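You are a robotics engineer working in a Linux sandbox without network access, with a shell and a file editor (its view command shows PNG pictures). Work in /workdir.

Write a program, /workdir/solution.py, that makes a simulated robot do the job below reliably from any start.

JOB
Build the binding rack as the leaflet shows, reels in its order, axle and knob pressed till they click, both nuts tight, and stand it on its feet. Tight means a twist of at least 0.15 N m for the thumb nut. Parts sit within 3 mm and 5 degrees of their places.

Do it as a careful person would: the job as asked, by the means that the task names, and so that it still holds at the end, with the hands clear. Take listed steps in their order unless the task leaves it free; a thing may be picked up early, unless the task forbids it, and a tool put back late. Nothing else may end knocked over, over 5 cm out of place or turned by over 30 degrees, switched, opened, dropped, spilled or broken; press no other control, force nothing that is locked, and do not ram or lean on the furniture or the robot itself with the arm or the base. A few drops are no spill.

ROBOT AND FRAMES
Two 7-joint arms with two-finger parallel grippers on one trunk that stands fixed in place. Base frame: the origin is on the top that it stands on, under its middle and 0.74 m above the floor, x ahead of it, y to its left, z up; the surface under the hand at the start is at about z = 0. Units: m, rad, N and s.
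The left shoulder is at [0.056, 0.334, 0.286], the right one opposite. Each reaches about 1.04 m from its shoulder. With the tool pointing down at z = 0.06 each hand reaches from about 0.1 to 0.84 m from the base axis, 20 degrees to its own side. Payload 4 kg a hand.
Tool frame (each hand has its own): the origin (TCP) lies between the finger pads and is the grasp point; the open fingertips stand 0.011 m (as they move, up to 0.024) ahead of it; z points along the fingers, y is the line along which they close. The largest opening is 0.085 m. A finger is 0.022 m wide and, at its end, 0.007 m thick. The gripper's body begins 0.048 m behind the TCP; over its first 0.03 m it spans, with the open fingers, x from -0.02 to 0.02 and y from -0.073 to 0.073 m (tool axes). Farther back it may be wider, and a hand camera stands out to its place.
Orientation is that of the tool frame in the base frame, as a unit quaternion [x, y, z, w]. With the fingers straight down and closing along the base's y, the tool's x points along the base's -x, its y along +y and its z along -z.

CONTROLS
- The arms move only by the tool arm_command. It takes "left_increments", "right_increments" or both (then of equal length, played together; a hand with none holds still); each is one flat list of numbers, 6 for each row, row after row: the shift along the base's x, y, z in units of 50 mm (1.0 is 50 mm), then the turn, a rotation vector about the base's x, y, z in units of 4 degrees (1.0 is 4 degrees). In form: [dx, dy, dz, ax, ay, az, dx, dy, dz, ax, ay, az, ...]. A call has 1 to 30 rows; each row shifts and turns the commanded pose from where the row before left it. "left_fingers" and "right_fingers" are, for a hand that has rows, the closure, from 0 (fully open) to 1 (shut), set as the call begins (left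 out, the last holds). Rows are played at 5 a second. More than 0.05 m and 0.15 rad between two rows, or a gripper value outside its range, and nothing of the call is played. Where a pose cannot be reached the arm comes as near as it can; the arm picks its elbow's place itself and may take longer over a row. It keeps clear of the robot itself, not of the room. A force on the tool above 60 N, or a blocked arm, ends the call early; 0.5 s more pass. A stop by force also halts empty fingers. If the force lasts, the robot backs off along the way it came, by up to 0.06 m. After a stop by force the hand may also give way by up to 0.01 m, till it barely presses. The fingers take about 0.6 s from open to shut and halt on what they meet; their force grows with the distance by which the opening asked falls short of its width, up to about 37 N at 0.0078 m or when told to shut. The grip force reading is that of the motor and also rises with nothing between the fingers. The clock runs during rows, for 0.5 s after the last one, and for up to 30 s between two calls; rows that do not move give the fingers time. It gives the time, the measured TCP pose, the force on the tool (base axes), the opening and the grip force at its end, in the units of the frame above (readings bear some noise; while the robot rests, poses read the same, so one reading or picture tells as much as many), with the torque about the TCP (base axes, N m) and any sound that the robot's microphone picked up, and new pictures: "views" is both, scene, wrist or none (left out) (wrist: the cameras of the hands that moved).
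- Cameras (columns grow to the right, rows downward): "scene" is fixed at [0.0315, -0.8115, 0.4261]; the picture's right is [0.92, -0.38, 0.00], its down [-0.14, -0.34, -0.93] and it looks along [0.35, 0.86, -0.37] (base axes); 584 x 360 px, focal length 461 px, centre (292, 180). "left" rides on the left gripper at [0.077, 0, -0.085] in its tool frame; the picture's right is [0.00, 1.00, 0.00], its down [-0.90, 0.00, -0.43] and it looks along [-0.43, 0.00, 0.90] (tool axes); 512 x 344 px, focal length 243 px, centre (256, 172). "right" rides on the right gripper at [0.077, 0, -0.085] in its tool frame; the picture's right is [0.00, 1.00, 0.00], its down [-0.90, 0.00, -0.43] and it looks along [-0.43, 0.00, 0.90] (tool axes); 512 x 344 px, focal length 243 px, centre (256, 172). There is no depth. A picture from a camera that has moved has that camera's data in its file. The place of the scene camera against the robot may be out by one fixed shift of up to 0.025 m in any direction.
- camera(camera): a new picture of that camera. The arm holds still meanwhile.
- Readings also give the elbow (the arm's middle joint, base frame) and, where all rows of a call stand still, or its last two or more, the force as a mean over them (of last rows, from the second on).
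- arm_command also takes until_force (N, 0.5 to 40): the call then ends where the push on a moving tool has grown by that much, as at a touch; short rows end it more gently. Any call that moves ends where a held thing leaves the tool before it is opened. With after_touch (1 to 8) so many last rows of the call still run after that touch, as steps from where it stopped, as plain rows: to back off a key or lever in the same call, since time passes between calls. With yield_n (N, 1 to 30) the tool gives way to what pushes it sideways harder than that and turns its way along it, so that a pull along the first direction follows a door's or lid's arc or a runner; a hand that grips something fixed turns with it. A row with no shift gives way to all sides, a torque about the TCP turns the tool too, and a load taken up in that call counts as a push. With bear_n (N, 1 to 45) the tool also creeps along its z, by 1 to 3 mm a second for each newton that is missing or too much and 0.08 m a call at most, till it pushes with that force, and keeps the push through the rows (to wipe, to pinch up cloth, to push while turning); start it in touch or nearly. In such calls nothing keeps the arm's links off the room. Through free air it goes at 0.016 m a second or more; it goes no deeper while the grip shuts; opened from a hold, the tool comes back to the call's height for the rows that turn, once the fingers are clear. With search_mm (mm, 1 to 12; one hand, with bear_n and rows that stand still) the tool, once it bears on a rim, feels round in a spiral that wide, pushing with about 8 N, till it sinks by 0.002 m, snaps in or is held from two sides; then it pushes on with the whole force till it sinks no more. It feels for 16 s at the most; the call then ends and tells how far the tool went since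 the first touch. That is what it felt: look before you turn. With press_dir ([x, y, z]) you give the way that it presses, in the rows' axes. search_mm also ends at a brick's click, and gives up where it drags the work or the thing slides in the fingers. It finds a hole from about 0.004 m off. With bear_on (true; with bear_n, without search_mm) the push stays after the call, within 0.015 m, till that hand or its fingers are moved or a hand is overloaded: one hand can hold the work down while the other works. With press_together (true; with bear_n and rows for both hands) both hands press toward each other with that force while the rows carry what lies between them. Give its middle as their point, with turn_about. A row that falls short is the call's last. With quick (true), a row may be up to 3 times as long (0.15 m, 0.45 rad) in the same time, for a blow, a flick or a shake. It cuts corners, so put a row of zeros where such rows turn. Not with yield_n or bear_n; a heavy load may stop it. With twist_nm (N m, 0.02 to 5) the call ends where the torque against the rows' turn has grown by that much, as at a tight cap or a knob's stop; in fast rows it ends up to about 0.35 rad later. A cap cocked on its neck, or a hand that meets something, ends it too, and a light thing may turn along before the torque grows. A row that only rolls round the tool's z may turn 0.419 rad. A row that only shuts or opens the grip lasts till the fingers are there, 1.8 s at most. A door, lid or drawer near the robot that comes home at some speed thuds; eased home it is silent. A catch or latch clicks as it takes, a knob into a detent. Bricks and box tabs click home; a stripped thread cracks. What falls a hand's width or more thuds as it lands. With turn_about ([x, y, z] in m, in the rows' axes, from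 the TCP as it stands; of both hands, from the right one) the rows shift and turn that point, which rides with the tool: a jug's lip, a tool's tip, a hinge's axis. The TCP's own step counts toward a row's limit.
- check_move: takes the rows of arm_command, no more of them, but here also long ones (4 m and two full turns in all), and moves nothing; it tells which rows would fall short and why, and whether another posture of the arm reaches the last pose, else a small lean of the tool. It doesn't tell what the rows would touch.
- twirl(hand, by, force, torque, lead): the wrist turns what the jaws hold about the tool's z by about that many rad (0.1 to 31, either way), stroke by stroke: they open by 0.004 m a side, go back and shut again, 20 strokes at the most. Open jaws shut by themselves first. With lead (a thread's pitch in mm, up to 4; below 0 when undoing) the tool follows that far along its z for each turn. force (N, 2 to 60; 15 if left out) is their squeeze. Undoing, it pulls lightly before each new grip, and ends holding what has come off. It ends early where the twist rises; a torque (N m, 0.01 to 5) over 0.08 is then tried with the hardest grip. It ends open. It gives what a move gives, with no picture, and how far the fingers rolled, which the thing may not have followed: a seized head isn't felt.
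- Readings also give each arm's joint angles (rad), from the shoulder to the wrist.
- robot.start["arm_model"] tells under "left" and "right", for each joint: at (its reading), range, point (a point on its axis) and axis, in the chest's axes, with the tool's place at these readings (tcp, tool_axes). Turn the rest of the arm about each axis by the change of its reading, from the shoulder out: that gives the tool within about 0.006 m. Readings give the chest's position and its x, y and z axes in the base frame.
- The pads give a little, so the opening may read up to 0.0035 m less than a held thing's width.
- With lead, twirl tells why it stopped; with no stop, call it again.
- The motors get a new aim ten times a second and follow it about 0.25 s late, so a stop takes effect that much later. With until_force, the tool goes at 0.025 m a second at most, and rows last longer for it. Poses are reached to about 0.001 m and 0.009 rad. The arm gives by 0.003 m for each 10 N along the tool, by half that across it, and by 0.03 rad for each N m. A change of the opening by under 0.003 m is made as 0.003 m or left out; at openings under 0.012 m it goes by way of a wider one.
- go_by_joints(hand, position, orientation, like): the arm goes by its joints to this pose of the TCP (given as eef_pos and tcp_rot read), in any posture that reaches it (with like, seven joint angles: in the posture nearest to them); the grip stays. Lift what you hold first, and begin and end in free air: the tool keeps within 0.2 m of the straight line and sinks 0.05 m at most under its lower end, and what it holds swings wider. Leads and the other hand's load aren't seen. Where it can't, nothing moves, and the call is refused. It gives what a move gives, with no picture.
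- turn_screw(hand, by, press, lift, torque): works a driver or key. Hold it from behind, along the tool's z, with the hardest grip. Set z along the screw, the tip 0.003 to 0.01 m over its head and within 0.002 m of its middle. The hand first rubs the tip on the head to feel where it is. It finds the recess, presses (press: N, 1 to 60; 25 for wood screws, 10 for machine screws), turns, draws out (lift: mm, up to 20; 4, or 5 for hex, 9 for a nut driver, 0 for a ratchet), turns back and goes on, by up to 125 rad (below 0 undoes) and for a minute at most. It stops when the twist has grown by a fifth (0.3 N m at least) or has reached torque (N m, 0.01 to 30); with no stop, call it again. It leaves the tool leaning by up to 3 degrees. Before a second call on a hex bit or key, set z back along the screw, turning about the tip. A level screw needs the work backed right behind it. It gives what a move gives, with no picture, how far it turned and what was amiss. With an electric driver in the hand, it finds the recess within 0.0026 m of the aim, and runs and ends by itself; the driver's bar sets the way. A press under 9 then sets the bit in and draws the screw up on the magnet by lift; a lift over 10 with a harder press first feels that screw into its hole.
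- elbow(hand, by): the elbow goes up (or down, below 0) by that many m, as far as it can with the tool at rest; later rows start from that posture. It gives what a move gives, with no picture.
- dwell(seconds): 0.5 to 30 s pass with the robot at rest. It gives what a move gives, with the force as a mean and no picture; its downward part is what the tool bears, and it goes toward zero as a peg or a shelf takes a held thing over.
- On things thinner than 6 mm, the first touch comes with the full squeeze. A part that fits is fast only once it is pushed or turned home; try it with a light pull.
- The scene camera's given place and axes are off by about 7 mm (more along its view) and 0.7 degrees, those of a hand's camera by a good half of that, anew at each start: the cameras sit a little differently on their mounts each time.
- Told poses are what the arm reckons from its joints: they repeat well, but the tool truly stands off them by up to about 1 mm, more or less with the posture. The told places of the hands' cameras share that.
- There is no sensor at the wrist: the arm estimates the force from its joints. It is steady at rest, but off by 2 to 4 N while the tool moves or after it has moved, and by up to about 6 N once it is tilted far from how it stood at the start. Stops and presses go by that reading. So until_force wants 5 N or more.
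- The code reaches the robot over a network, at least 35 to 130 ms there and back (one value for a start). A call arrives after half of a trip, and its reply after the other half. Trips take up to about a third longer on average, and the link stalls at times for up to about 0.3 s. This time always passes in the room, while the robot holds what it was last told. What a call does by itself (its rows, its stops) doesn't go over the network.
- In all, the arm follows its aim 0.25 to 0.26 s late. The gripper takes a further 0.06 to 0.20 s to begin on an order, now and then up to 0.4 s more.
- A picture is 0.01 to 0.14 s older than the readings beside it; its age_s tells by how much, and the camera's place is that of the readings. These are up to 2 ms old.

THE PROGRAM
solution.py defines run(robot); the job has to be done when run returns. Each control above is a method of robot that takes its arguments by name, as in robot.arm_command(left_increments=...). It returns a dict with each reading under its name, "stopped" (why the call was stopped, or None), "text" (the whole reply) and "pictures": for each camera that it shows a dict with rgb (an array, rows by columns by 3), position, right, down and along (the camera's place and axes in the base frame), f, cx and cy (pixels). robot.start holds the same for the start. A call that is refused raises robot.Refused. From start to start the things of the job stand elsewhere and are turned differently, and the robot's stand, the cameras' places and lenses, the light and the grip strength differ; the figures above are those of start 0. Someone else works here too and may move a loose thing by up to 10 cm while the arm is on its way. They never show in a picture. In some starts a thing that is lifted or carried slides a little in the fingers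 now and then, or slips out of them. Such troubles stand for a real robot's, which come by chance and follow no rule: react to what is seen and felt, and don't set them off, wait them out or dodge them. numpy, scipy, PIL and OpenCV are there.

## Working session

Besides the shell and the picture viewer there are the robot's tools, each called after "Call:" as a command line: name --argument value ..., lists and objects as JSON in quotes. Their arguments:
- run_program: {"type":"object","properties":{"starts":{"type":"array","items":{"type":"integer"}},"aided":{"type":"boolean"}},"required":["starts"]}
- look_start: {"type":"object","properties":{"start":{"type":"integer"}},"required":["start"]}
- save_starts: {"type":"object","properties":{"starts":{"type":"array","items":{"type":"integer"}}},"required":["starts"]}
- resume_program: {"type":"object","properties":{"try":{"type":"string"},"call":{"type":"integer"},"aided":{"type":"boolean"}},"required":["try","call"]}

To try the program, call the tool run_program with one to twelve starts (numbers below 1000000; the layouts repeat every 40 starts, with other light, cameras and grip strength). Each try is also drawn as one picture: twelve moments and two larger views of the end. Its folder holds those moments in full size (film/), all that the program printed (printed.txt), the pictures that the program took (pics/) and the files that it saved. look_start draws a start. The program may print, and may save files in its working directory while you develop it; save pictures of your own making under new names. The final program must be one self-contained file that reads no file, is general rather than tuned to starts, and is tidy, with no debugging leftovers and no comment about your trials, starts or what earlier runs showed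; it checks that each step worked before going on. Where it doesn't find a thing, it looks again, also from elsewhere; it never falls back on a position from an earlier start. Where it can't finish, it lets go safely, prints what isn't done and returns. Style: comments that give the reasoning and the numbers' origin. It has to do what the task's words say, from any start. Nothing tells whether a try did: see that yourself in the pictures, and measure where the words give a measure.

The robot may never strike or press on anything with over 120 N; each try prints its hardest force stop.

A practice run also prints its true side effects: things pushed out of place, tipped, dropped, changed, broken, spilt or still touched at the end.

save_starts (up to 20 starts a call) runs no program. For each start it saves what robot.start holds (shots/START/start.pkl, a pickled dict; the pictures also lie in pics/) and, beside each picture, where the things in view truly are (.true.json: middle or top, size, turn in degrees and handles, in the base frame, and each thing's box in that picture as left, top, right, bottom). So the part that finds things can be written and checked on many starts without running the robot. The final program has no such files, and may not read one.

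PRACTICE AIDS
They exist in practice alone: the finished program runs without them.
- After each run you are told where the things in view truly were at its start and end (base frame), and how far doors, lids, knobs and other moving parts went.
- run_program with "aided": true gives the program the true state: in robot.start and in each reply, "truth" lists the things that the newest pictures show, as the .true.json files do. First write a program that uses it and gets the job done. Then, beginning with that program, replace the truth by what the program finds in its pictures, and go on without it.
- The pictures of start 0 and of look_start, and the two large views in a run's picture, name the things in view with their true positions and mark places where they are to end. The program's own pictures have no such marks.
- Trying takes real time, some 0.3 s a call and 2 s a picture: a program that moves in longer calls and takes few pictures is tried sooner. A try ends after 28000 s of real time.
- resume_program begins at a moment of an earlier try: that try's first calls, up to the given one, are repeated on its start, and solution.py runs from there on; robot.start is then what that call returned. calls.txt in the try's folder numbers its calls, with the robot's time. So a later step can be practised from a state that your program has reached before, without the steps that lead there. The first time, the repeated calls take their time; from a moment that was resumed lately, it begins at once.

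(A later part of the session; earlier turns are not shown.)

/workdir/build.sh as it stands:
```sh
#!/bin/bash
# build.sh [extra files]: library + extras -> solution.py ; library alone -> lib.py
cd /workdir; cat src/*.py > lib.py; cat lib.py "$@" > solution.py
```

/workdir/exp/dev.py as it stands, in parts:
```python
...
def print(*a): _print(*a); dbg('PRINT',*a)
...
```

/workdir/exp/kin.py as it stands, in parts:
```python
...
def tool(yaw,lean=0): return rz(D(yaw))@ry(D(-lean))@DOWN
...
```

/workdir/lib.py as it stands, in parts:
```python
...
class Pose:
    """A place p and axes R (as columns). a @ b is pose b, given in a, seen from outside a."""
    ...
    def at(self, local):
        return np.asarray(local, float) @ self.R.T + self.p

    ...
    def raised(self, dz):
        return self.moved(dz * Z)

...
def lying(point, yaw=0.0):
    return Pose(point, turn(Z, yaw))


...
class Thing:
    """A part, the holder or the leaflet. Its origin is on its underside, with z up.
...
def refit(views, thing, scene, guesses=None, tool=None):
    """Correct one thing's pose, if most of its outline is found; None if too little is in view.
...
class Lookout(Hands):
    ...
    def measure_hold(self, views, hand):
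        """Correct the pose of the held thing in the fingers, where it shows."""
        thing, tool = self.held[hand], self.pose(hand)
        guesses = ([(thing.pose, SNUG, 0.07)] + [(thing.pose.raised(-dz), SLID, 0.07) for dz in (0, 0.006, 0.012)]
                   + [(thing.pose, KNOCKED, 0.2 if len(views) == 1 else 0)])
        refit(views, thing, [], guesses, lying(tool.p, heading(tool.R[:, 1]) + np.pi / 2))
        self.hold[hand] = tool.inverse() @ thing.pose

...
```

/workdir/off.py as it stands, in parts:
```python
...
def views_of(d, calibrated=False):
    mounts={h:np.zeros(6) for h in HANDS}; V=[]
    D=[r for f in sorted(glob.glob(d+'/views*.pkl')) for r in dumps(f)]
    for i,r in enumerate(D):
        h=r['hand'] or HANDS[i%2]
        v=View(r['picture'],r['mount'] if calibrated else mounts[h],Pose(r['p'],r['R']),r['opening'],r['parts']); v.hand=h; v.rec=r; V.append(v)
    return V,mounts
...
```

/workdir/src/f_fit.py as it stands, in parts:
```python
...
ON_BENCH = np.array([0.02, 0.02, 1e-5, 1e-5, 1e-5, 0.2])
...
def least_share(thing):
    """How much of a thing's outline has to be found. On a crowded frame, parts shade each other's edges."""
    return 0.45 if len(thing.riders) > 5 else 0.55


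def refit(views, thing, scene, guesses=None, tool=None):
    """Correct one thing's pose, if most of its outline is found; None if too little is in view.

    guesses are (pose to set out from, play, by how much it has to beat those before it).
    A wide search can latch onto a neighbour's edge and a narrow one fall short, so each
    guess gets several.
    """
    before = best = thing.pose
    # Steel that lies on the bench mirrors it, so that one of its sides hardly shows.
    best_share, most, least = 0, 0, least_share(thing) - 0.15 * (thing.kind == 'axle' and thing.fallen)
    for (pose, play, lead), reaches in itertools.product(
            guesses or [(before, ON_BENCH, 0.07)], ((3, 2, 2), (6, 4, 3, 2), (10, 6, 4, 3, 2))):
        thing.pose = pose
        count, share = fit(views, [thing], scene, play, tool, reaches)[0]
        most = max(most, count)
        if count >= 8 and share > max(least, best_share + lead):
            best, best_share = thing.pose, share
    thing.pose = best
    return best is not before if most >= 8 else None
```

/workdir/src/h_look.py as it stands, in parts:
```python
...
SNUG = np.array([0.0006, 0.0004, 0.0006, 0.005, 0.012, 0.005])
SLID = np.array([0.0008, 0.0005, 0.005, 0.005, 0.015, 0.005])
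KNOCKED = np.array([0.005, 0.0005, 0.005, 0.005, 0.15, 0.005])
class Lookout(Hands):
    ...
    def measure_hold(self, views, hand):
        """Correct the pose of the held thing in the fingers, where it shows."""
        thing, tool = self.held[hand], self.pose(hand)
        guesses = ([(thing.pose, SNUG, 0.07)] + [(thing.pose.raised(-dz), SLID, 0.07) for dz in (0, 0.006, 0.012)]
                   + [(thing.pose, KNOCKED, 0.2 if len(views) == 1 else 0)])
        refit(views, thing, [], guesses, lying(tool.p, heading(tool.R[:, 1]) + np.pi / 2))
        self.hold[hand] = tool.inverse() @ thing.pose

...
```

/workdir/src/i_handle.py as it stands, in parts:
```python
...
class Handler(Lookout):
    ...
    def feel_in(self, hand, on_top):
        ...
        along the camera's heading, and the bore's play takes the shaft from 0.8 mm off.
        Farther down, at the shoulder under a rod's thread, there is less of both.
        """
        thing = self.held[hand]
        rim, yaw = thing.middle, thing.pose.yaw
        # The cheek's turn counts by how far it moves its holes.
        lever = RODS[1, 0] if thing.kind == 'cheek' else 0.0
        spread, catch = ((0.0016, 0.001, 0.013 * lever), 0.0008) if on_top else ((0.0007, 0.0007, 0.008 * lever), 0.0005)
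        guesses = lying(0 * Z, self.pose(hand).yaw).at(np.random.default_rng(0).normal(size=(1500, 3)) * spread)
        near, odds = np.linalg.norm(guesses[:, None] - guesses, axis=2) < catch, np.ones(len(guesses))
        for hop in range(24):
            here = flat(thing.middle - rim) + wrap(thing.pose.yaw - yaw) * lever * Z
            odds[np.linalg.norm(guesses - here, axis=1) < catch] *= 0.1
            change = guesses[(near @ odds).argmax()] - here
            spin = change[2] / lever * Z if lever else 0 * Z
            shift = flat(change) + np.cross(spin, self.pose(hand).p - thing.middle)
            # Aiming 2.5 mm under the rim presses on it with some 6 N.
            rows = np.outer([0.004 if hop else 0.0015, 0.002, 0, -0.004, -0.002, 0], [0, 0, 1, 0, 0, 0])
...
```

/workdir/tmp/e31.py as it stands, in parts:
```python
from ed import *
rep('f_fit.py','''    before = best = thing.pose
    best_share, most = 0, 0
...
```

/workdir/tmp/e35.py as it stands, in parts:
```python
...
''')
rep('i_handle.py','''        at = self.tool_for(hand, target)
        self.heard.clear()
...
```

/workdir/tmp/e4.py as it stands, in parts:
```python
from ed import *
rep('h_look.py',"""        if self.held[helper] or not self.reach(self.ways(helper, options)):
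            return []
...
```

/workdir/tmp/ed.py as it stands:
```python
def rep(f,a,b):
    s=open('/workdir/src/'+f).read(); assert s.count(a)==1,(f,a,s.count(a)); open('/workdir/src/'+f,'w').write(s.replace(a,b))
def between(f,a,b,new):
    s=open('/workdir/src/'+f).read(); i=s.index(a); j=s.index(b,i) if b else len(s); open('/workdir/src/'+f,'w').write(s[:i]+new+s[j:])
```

```bash
cd /workdir && cp -r src src_old6 && cat > tmp/e1.py <<'E'
from ed import *
rep('f_fit.py','''    guesses are (pose to set out from, play, by how much it has to beat those before it).
    A wide search can latch onto a neighbour's edge and a narrow one fall short, so each
    guess gets several.
''','''    guesses are (pose to set out from, play, share of the outline that it needs, by how much
    it has to beat those before it). A wide search can latch onto a neighbour's edge and a
    narrow one fall short, so each guess gets several.
''')
rep('f_fit.py','''    # Steel that lies on the bench mirrors it, so that one of its sides hardly shows.
    best_share, most, least = 0, 0, least_share(thing) - 0.15 * (thing.kind == 'axle' and thing.fallen)
    for (pose, play, lead), reaches in itertools.product(
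            guesses or [(before, ON_BENCH, 0.07)], ((3, 2, 2), (6, 4, 3, 2), (10, 6, 4, 3, 2))):
''','''    best_share = most = 0
    # Steel that lies on the bench mirrors it, so that one of its sides hardly shows.
    usual = before, ON_BENCH, least_share(thing) - 0.15 * (thing.kind == 'axle' and thing.fallen), 0.07
    for (pose, play, least, lead), reaches in itertools.product(
            guesses or [usual], ((3, 2, 2), (6, 4, 3, 2), (10, 6, 4, 3, 2))):
''')
rep('h_look.py','''        guesses = ([(thing.pose, SNUG, 0.07)] + [(thing.pose.raised(-dz), SLID, 0.07) for dz in (0, 0.006, 0.012)]
                   + [(thing.pose, KNOCKED, 0.2 if len(views) == 1 else 0)])
''','''        # Edges behind it can match two thirds of its outline by chance, so a big change needs more.
        guesses = ([(thing.pose, SNUG, least_share(thing), 0.07)]
                   + [(thing.pose.raised(-dz), SLID, 0.74, 0.07) for dz in (0, 0.006, 0.012)]
                   + [(thing.pose, KNOCKED, 0.74, 0.2 if len(views) == 1 else 0)])
''')
rep('i_handle.py','''        guesses = lying(0 * Z, self.pose(hand).yaw).at(np.random.default_rng(0).normal(size=(1500, 3)) * spread)
''','''        # A second try casts wider.
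        cloud = np.random.default_rng(0).normal(size=(1500, 3)) * spread * (1.5 if thing.mishaps else 1)
        guesses = lying(0 * Z, self.pose(hand).yaw).at(cloud)
''')
E
cd tmp && python e1.py && cd .. && grep -n "refit(" src/*.py && cat src/h_look.py src/e_motion.py
```

```text
src/f_fit.py:113:def refit(views, thing, scene, guesses=None, tool=None):
src/g_find.py:246:                near.lost = refit(views, near, known) is False
src/g_find.py:314:        refit(self.views, carrier, self.known)
src/h_look.py:73:        found = refit([view], thing, self.things)
src/h_look.py:87:        refit(views, thing, [], guesses, lying(tool.p, heading(tool.R[:, 1]) + np.pi / 2))
# ------------------------------------------------------------------- keeping track of things
# A tour of the bench: hand, the point looked at, and the camera's heading in degrees. The
# headings differ widely, which is what tells a camera's mount error from a thing's place.
# The right arm goes first, since the left one may stand close by a wall not yet seen.
TOUR = [('right', (0.42, 0.10), -90), ('right', (0.18, -0.15), 0), ('right', (0.30, -0.45), 90),
        ('right', (0.48, -0.25), -135), ('left', (0.33, 0.0), 90), ('left', (0.13, 0.22), 0),
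        ('left', (0.48, 0.36), -90), ('left', (0.20, 0.50), -45)]
# Play in the fingers, in level axes with y along their closing. Mostly a thing sits as it was
# taken, which is known better than one view can tell. Its weight can pull it some way down
# the pads, and a knock can shift or turn it between them.
SNUG = np.array([0.0006, 0.0004, 0.0006, 0.005, 0.012, 0.005])
SLID = np.array([0.0008, 0.0005, 0.005, 0.005, 0.015, 0.005])
KNOCKED = np.array([0.005, 0.0005, 0.005, 0.005, 0.15, 0.005])


class Lookout(Hands):
    """Finds the things of the job, and finds them again."""

    def __init__(self, robot):
        super().__init__(robot)
        self.order, self.homes = None, {}
        self.fixtures = np.vstack([MAST] + [arm.column for arm in self.arms.values()])

    def all(self, kind):
        return [thing for thing in self.things if thing.kind == kind]

    def look_at(self, hand, point, side, distance=0.52):
        """A view of a point on the bench from about this heading, or None if out of reach."""
        point = np.append(np.minimum(point[:2], self.corner - 0.12), 0)
        sides = side + np.radians([0, 20, -20, 40, -40, 70, -70])
        options = [(cost + 8 * more, poses, tag) for more in (0, 0.06)
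                   for cost, poses, tag in self.view_options(point, distance + more, sides, (0.0, 0.25))]
        return self.look(hand) if self.reach(self.ways(hand, options)) else None

    def survey(self):
        """Find the walls and all things, read the leaflet, and calibrate the cameras."""
        views = [self.view(hand, self.robot.start['pictures'][hand]) for hand in HANDS]
        for shift in ((0, 0), (-0.06, 0.06), (0.06, -0.06)):
            for hand, point, side in TOUR:
                self.corner = np.array([old if new is None else new
                                        for old, new in zip(self.corner, find_corner(views))])
                view = self.look_at(hand, np.add(point, shift), np.radians(side) + 8 * shift[0])
                views += [view] if view else []
            self.things = identify(views, self.corner, self.fixtures) or []
            self.order = self.things and read_leaflet(views, self.all('leaflet')[0])
            if self.order:
                break
            # Something may have been moved meanwhile, so the next tour counts alone.
            views = views[-1:]
        else:
            raise Trouble('not all parts were found, or the leaflet could not be read')
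        self.floor = 0.0
        self.find_homes()

    def find_homes(self):
        """Each hand waits high up on its own side, as far out as the wall allows."""
        for hand, sign in zip(HANDS, (1, -1)):
            options = [(10 * k / 8, [Pose(self.arms[hand].shoulder * (1, 1, 0) + 0.25 * level(a) + 0.45 * Z,
                                          tool_axes(a))], None)
                       for k, a in enumerate(sign * np.radians(np.arange(45, -46, -15)))]
            self.homes[hand] = self.ways(hand, options, others=np.zeros((0, 4)))[0]

    def at_home(self, hand):
        """The arm's spheres when it is out of the other one's way."""
        return self.arms[hand].body(self.homes[hand].q, self.opening(hand))

    def go_home(self, hand):
        if np.abs(self.joints(hand) - self.homes[hand].q).max() > 0.3 and not self.reach([self.homes[hand]]):
            raise Trouble(f'the {hand} arm found no way back')

    def measure(self, view, thing):
        """Correct the pose of a thing that is not held; None if it is out of view."""
        found = refit([view], thing, self.things)
        if found is False:
            # It may have gone with what it sits on.
            thing.lost = (thing.carrier or thing).lost = True
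            raise Trouble(f'the {thing.name} is no longer where it was')
        return found

    def measure_hold(self, views, hand):
        """Correct the pose of the held thing in the fingers, where it shows."""
        thing, tool = self.held[hand], self.pose(hand)
        # Edges behind it can match two thirds of its outline by chance, so a big change needs more.
        guesses = ([(thing.pose, SNUG, least_share(thing), 0.07)]
                   + [(thing.pose.raised(-dz), SLID, 0.74, 0.07) for dz in (0, 0.006, 0.012)]
                   + [(thing.pose, KNOCKED, 0.74, 0.2 if len(views) == 1 else 0)])
        refit(views, thing, [], guesses, lying(tool.p, heading(tool.R[:, 1]) + np.pi / 2))
        self.hold[hand] = tool.inverse() @ thing.pose

    def side_views(self, hand):
        """A view of the held thing from the other hand, if that can look about along the fingers' closing."""
        helper, closing = other(hand), heading(self.pose(hand).R[:, 1])
        options = [(2 * abs(np.sin(side)) - lean, poses, None)
                   for side, lean in itertools.product(np.radians(np.arange(0, 360, 20)), (0.2, 0.5, 0.8))
                   for _, poses, _ in self.view_options(self.held[hand].middle, 0.32, [closing + side], [lean])]
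        self.set_opening(helper, FULL_OPENING)
        if not self.reach(self.ways(helper, options)):
            return []
        view = self.look(helper)
        self.go_home(helper)
        return [view]

    def free_hands(self, point):
        """The empty hands, the one on this point's side first."""
        return [hand for hand in HANDS[::1 if point[1] > 0 else -1] if self.held[hand] is None]

    def look_round(self, point, distance, count=3):
        """Views of a point from headings that lie at least 60 degrees apart."""
        views = []
        for hand in self.free_hands(point):
            self.go_home(other(hand))
            self.set_opening(hand, FULL_OPENING)
            options = [(2 * abs(lean) + 8 * more, poses, None) for more in (0, 0.08) for lean in (0.0, 0.3, -0.3)
                       for _, poses, _ in self.view_options(
                           point, distance + more, np.radians(np.arange(0, 360, 30)), [lean])]
            while len(views) < count:
                fresh = [option for option in options
                         if all(abs(wrap(option[1][0].yaw - view.tool.yaw)) > 1 for view in views)]
                if not self.reach(self.ways(hand, fresh)):
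                    break
                views.append(self.look(hand))
            if len(views) == count:
                break
        return views

    def searches(self, point, scopes):
        """Searches round a point, as views and the corners of what they cover.

        A scope is how far off the cameras stand and how far the search reaches, or None for the whole bench.
        """
        low, high = self.corner - (BENCH_DEPTH, BENCH_WIDTH), self.corner - 0.005
        for scope in scopes:
            if scope:
                distance, reach = scope
                views = self.look_round(np.append(point[:2].clip(low + 0.05, high - 0.05), point[2]), distance)
                yield views, (point[:2] - reach).clip(low, high - reach), (point[:2] + reach).clip(low + reach, high)
            else:
                views = []
                for hand, spot, side in TOUR:
                    hand = hand if self.held[hand] is None else other(hand)
                    self.go_home(other(hand))
                    views += filter(None, [self.look_at(hand, spot, np.radians(side), 0.46)])
                yield views, low, high

    def sightings(self, thing, places):
        """Yield sightings of a lost thing from ever wider searches.

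        Shadows and corners can pass for a small part, so all but the clearest are rated anew from close by.
        """
        def search(point, scopes, hints=()):
            for views, low, high in self.searches(point, scopes):
                known = [t for t in self.things if not t.lost and t.carrier is not thing]
                yield Search(views, low, high, thing, known, self.fixtures).sightings(places, hints) if views else []

        close, seen = (0.34, 0.17) if thing.kind in (*BOARDS, 'axle') else (0.22, 0.09), []
        last = np.append(thing.middle[:2], max([0.02] + [0.6 * seat.p[2] for carrier, seat in places if carrier]))
        for wide, sightings in enumerate(search(last, [(0.34, 0.17), (0.5, 0.4), None])):
            for far in sightings[:3]:
                if not wide and not far.askew and far.score > least_share(thing) + 0.33:
                    yield far
                elif not far.near(seen):
                    seen.append(far)
                    yield from next(search(far.middle, [close], [far] * (not far.carrier)))[:1]

    def stay_high(self):
        """While something tall is astray, the hands go straight up and then stay above it."""
        self.floor = OVER_ALL
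        for hand in sorted(HANDS, key=lambda hand: -self.pose(hand).p[2]):
            lowest = np.append(spheres_of(filter(None, [self.held[hand]]))[:, 2], self.pose(hand).p[2]).min() - 0.06
            if lowest < OVER_ALL:
                self.rows(hand, [[0, 0, (OVER_ALL - lowest) / 15, 0, 0, 0]] * 15)
                self.check_hold(hand)

    def find(self, thing, places=()):
        """Find a lost thing: at one of these places (carrier, seat), or anywhere."""
        if thing.kind in ('frame', 'holder', 'axle'):
            self.stay_high()
        thing.lost, found = True, []
        thing.put_on(None, thing.pose)
        for sighting in self.sightings(thing, places):
            found.append(sighting)
            if sighting.score > least_share(thing) + 0.17:
                break
        # Of doubtful sightings, those near its last place are likelier.
        best = max(found, key=lambda one: one.score - 0.2 * np.linalg.norm(flat(one.middle - thing.middle)), default=None)
        if not best or best.score < least_share(thing) - 0.05:
            raise Trouble(f'the {thing.name} is nowhere to be seen')
        thing.put_on(best.carrier, best.seat)
        thing.lost, thing.askew, self.floor = False, best.askew, 0.0


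# ------------------------------------------------------------------------ moving the hands
TOUCH = 7.0      # N; the force reading is off by up to 4 N while the arm moves


class Way:
    """A planned run of one hand through some poses, with its first and last posture."""

    def __init__(self, cost, hand, poses, q, q_end, tag):
        self.cost, self.hand, self.poses, self.q, self.q_end, self.tag = cost, hand, poses, q, q_end, tag


class Hands:
    """The robot's controls, with planning against what is known of the bench."""

    def __init__(self, robot):
        self.robot, self.reading = robot, robot.start
        self.arms = {hand: Arm(robot.start, hand) for hand in HANDS}
        self.mounts = {hand: np.zeros(6) for hand in HANDS}
        self.held = dict.fromkeys(HANDS)         # the thing in each hand
        self.hold = dict.fromkeys(HANDS)         # and its pose in the tool frame
        self.way_out = dict.fromkeys(HANDS)      # see withdraw()
        self.things = []
        self.heard = collections.Counter()       # how often each sound has come
        self.mishaps = 0                         # so far; each one makes the planner try other detours
        # Until they are seen, the walls count as just clear of the arms, and all up to the
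        # top of the axle as solid.
        reach = np.vstack([self.body(hand) for hand in HANDS])
        self.corner = (reach[:, :2] + reach[:, 3:]).max(0).clip(min=(0.64, 0.39))
        self.floor = OVER_ALL

    # ---- state
    def pose(self, hand):
        return Pose(self.reading[hand + '_eef_pos'],
                    Rotation.from_quat(self.reading[hand + '_tcp_rot']).as_matrix())

    def joints(self, hand):
        return np.array(self.reading[hand + '_joint angles'])

    def opening(self, hand):
        return self.reading[hand + '_gripper_width']

    def force(self, hand):
        return np.array(self.reading[hand + '_ft_force'])

    def body(self, hand):
        return self.arms[hand].body(self.joints(hand), self.opening(hand))

    @property
    def clicks(self):
        """How many push fits are home. Each snaps as it goes in, and pops if it comes out again."""
        return self.heard['snap'] + self.heard['click'] - self.heard['pop']

    def listen(self, reply):
        for text in reply['text'].splitlines():
            if text.startswith('heard:'):
                self.heard.update(text[6:].replace(',', ' ').split())
        return reply

    def call(self, control, **arguments):
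        self.reading = self.listen(getattr(self.robot, control)(**arguments))
        for hand, thing in self.held.items():
            if thing is not None:
                thing.pose = self.pose(hand) @ self.hold[hand]
        return self.reading['stopped']

    def view(self, hand, picture):
        return View(picture, self.mounts[hand], self.pose(hand), self.opening(hand),
                    np.vstack([MAST, self.arms[hand].column, self.body(other(hand))]))

    def look(self, hand):
        """A picture from this hand, once it has come to rest."""
        self.rest(hand)
        return self.view(hand, self.listen(self.robot.camera(camera=hand))['pictures'][hand])

    # ---- straight moves
    def rows(self, hand, rows, **options):
        """Play rows of (shift, rotation vector); gives the reason if the call was stopped."""
        rows = np.reshape(rows, (-1, 6)) / np.repeat([0.05, np.radians(4)], 3)
        for first in range(0, len(rows), 30):
            options[hand + '_increments'] = rows[first:first + 30].ravel().tolist()
            stopped = self.call('arm_command', **options)
            if stopped:
                return stopped
        return None

    def rest(self, hand, rows=1, **options):
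        return self.rows(hand, np.zeros((rows, 6)), **options)

    def move(self, hand, goal, step=0.02, touch=None):
        """Go straight to a pose. With touch (N), stop at such a push and tell if there was one."""
        now = self.pose(hand)
        change = np.append(goal.p - now.p, to_rotvec(goal.R @ now.R.T))
        shift, spin = now.distance(goal)
        count = int(max(shift / step, spin / 0.08)) + 1
        # Shorter first and last rows keep the lagging arm on the line and let it settle.
        shares = np.r_[0.5, np.ones(count - 1), 0.35, 0.15] / count
        stopped = self.rows(hand, np.outer(shares, change), **({'until_force': touch} if touch else {}))
        self.check_hold(hand)
        if stopped and not (touch and 'as much as was asked' in stopped):
            raise Trouble(f'the {hand} hand was {stopped}')
        if not stopped and not touch and self.pose(hand).distance(goal)[0] > 0.004:
            # An arm that set out while pressing on something ends off by as much as it was sprung.
            if self.move(hand, goal, 0.005, TOUCH) or self.pose(hand).distance(goal)[0] > 0.006:
                raise Trouble(f'the {hand} hand fell short of its goal')
        return bool(stopped)

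    def settle(self, hand, goal, point=(0, 0, 0)):
        """Go to a pose, and bring one point of the tool frame as near to its place as can be.

        The controller ignores changes of under about 1 mm, so each correction rides on a
        small hop. Against something in the way, corrections would only add up to a hard push.
        """
        free = self.force(hand)
        self.move(hand, goal)
        for _ in range(3):
            self.rest(hand)
            error = goal.at(point) - self.pose(hand).at(point)
            if np.linalg.norm(error) < 0.0007 or np.linalg.norm(self.force(hand) - free) > TOUCH:
                break
            self.rows(hand, [[*(error + 0.0015 * Z), 0, 0, 0], [0, 0, -0.0015, 0, 0, 0]])

    def roll(self, hand, angle, step=0.4, **options):
        """Roll about the tool's z, in rows of at most step; gives the reason if it was stopped."""
        count = int(abs(angle) / step) + 1
        return self.rows(hand, [[0, 0, 0, *self.pose(hand).R[:, 2] * angle / count]] * count + [[0] * 6], **options)

    def press(self, hand, clicks, most=50):
        """Push down harder and harder, up to a force, till so many push fits are home; then ease off.

        The arm is springy, so that a step of 2 mm adds about 5 N. Push fits take 45 N at most.
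        """
        top, free, steps = self.pose(hand).p[2], self.force(hand)[2], 0
        while self.clicks < clicks and self.force(hand)[2] - free < most and steps < 20:
            if self.rows(hand, [[0, 0, -0.002, 0, 0, 0], [0] * 6]):
                return
            steps += 1
        spring = self.pose(hand).p[2] - (top - 0.002 * steps)
        self.rows(hand, [[0, 0, spring / 4, 0, 0, 0]] * 4 + [[0] * 6])

    def set_opening(self, hand, opening):
        if abs(self.opening(hand) - opening) > 0.002 or opening == 0:
            self.rest(hand, **{hand + '_fingers': float(np.clip(1 - opening / FULL_OPENING, 0, 1))})

    def check_hold(self, hand):
        thing = self.held[hand]
        if thing is not None and self.opening(hand) < min(thing.gripped - 0.003, 0.7 * thing.gripped):
            self.held[hand] = None
            thing.lost = True
            raise Trouble(f'the {thing.name} slipped out of the {hand} hand')

    def withdraw(self, hand):
        """Leave close quarters by the way in: straight up to a height, then to a pose.

        Whoever takes the hand close to something notes these in way_out, with the opening
        for empty fingers, so that it also gets out when a step breaks off.
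        """
        if self.way_out[hand]:
            opening, height, pose = self.way_out[hand]
            if self.held[hand] is None:
                squeezing = self.reading[hand + '_gripper_force'] > 10
                self.set_opening(hand, max(opening, self.opening(hand) + 0.005 * squeezing))
            if self.pose(hand).p[2] < height - 0.003:
                self.move(hand, self.pose(hand).raised(height - self.pose(hand).p[2]), step=0.012)
            self.move(hand, pose)
            self.way_out[hand] = None

    # ---- planning
    def room(self, hand, opening=None, load=None, mate=None, others=None, without=None, snug=False):
        """The obstacles for one arm.

        load is (thing, its pose in the tool frame), and mate the thing that it goes onto or
        comes off. others are spheres for the other arm, if that is not where it will be.
        without is a thing to leave out. With snug, the fingers keep no margin from things.
        """
        if load is None and self.held[hand] is not None:
            load = self.held[hand], self.hold[hand]
        gone = load[0] if load else without
        carried = [gone, *gone.riders] if gone else []
        mates = [t for t in ([mate, *mate.riders] if mate else []) if t not in carried]
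        things = spheres_of(t for t in self.things if t not in carried + mates and not t.lost)
        return Room(self.arms[hand], cores(things) if snug else things,
                    np.vstack([MAST, self.body(other(hand)) if others is None else others]),
                    self.corner, self.floor, self.opening(hand) if opening is None else opening,
                    load[0].boxes(load[1]) if load else [], np.vstack([spheres_of(mates)] + [things] * snug))

    def ways(self, hand, options, **room):
        """Plan options of (cost, poses, tag); gives each option's best Way, the best first."""
        ways = {}
        if options:
            for cost, k, *ends in self.room(hand, **room).postures([o[:2] for o in options], self.joints(hand)):
                _, poses, tag = options[k]
                across = max(0, poses[-1].p[1] * (-1 if hand == 'left' else 1))
                ways.setdefault(k, Way(cost + 4 * across, hand, poses, *ends, tag))
        return sorted(ways.values(), key=lambda way: way.cost)

    def travel(self, hand, q, tight=False):
        """Go by the joints to a posture; False if no way is found.

        Unless things are tight, the way gives everything a berth, the other arm a wide one.
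        """
        room = self.room(hand, others=self.body(other(hand)) + (0, 0, 0, 0 if tight else 0.02))
        path = room.path(self.joints(hand), q, self.mishaps, 0.001 if tight else 0.015)
        for node in path or []:
            self.move_joints(hand, self.joints(hand), node)
        return path is not None

    def move_joints(self, hand, q0, q1):
        """One straight move of the joints.

        go_by_joints takes a detour where the tool would stray 0.2 m from its line or sink
        0.05 m under its lower end, and refuses some moves. So a move is halved till it keeps
        well within those bounds and is accepted; a short one can also be made in rows.
        """
        _, _, p, R = self.arms[hand].forward(np.linspace(q0, q1, 11))
        strays = np.linalg.norm(p - np.linspace(p[0], p[-1], 11), axis=1).max()
        if strays < 0.1 and p[:, 2].min() > min(p[0, 2], p[-1, 2]) - 0.025:
            try:
                stopped = self.call('go_by_joints', hand=hand, position=p[-1].tolist(), like=q1.tolist(),
                                    orientation=Rotation.from_matrix(R[-1]).as_quat().tolist())
            except self.robot.Refused:
                if np.abs(q1 - q0).max() < 0.25:
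                    self.move(hand, Pose(p[-1], R[-1]))
                    return
            else:
                self.check_hold(hand)
                if stopped:
                    raise Trouble(f'the {hand} arm was {stopped}')
                return
        self.move_joints(hand, q0, (q0 + q1) / 2)
        self.move_joints(hand, (q0 + q1) / 2, q1)

    def reach(self, ways):
        """Go to the first pose of the best of these ways that a path leads to, if any."""
        tries = [(way, False) for way in ways[:6]] + [(way, True) for way in ways[:2]]
        return next((way for way, tight in tries if self.travel(way.hand, way.q, tight)), None)

    def view_options(self, target, distance, sides, leans=(0.0,)):
        """Poses that put a point in the middle of the picture; the first side is preferred."""
        options = []
        for side, lean in itertools.product(sides, leans):
            R = tool_axes(side, lean)
            pose = Pose(target - R @ (CAMERA_AT + distance * CAMERA_ALONG), R)
            options.append((abs(wrap(side - sides[0])) + 2 * abs(lean - leans[0]), [pose], None))
        return options


def other(hand):
    return HANDS[1 - HANDS.index(hand)]
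```

```bash
cd /workdir && ./build.sh exp/dev.py && cat > tmp/t1.py <<'E'
from off import *
for a in ['034_start88,632','034_start96,42','034_start93,383','031_start103,119']:
    run,n=a.split(','); V,_=views_of('runs/'+run,True); v=next(v for v in V if v.rec['n']==int(n))
    T=[Thing(k,Pose(p,R)) for k,nm,p,R,l in v.rec['things']]; t=min(T,key=lambda t:np.linalg.norm(t.middle-v.tool.p))
    class H(Lookout):
        def __init__(s): s.held={'left':t}; s.hold={}
        def pose(s,h): return v.tool
    m=t.middle; H().measure_hold([v],'left'); print(a,t.kind,((t.middle-m)*1000).round(1))
    f=[x for x in T if x.kind=='frame'][0]; print(refit([v],f,T))
E
./py tmp/t1.py
```

```text
034_start88,632 nut [0. 0. 0.]
True
034_start96,42 axle [0. 0. 0.]
True
034_start93,383 sleeve [ -0.    0.9 -19. ]
True
031_start103,119 spacer [1.5 1.5 2.2]
True
```

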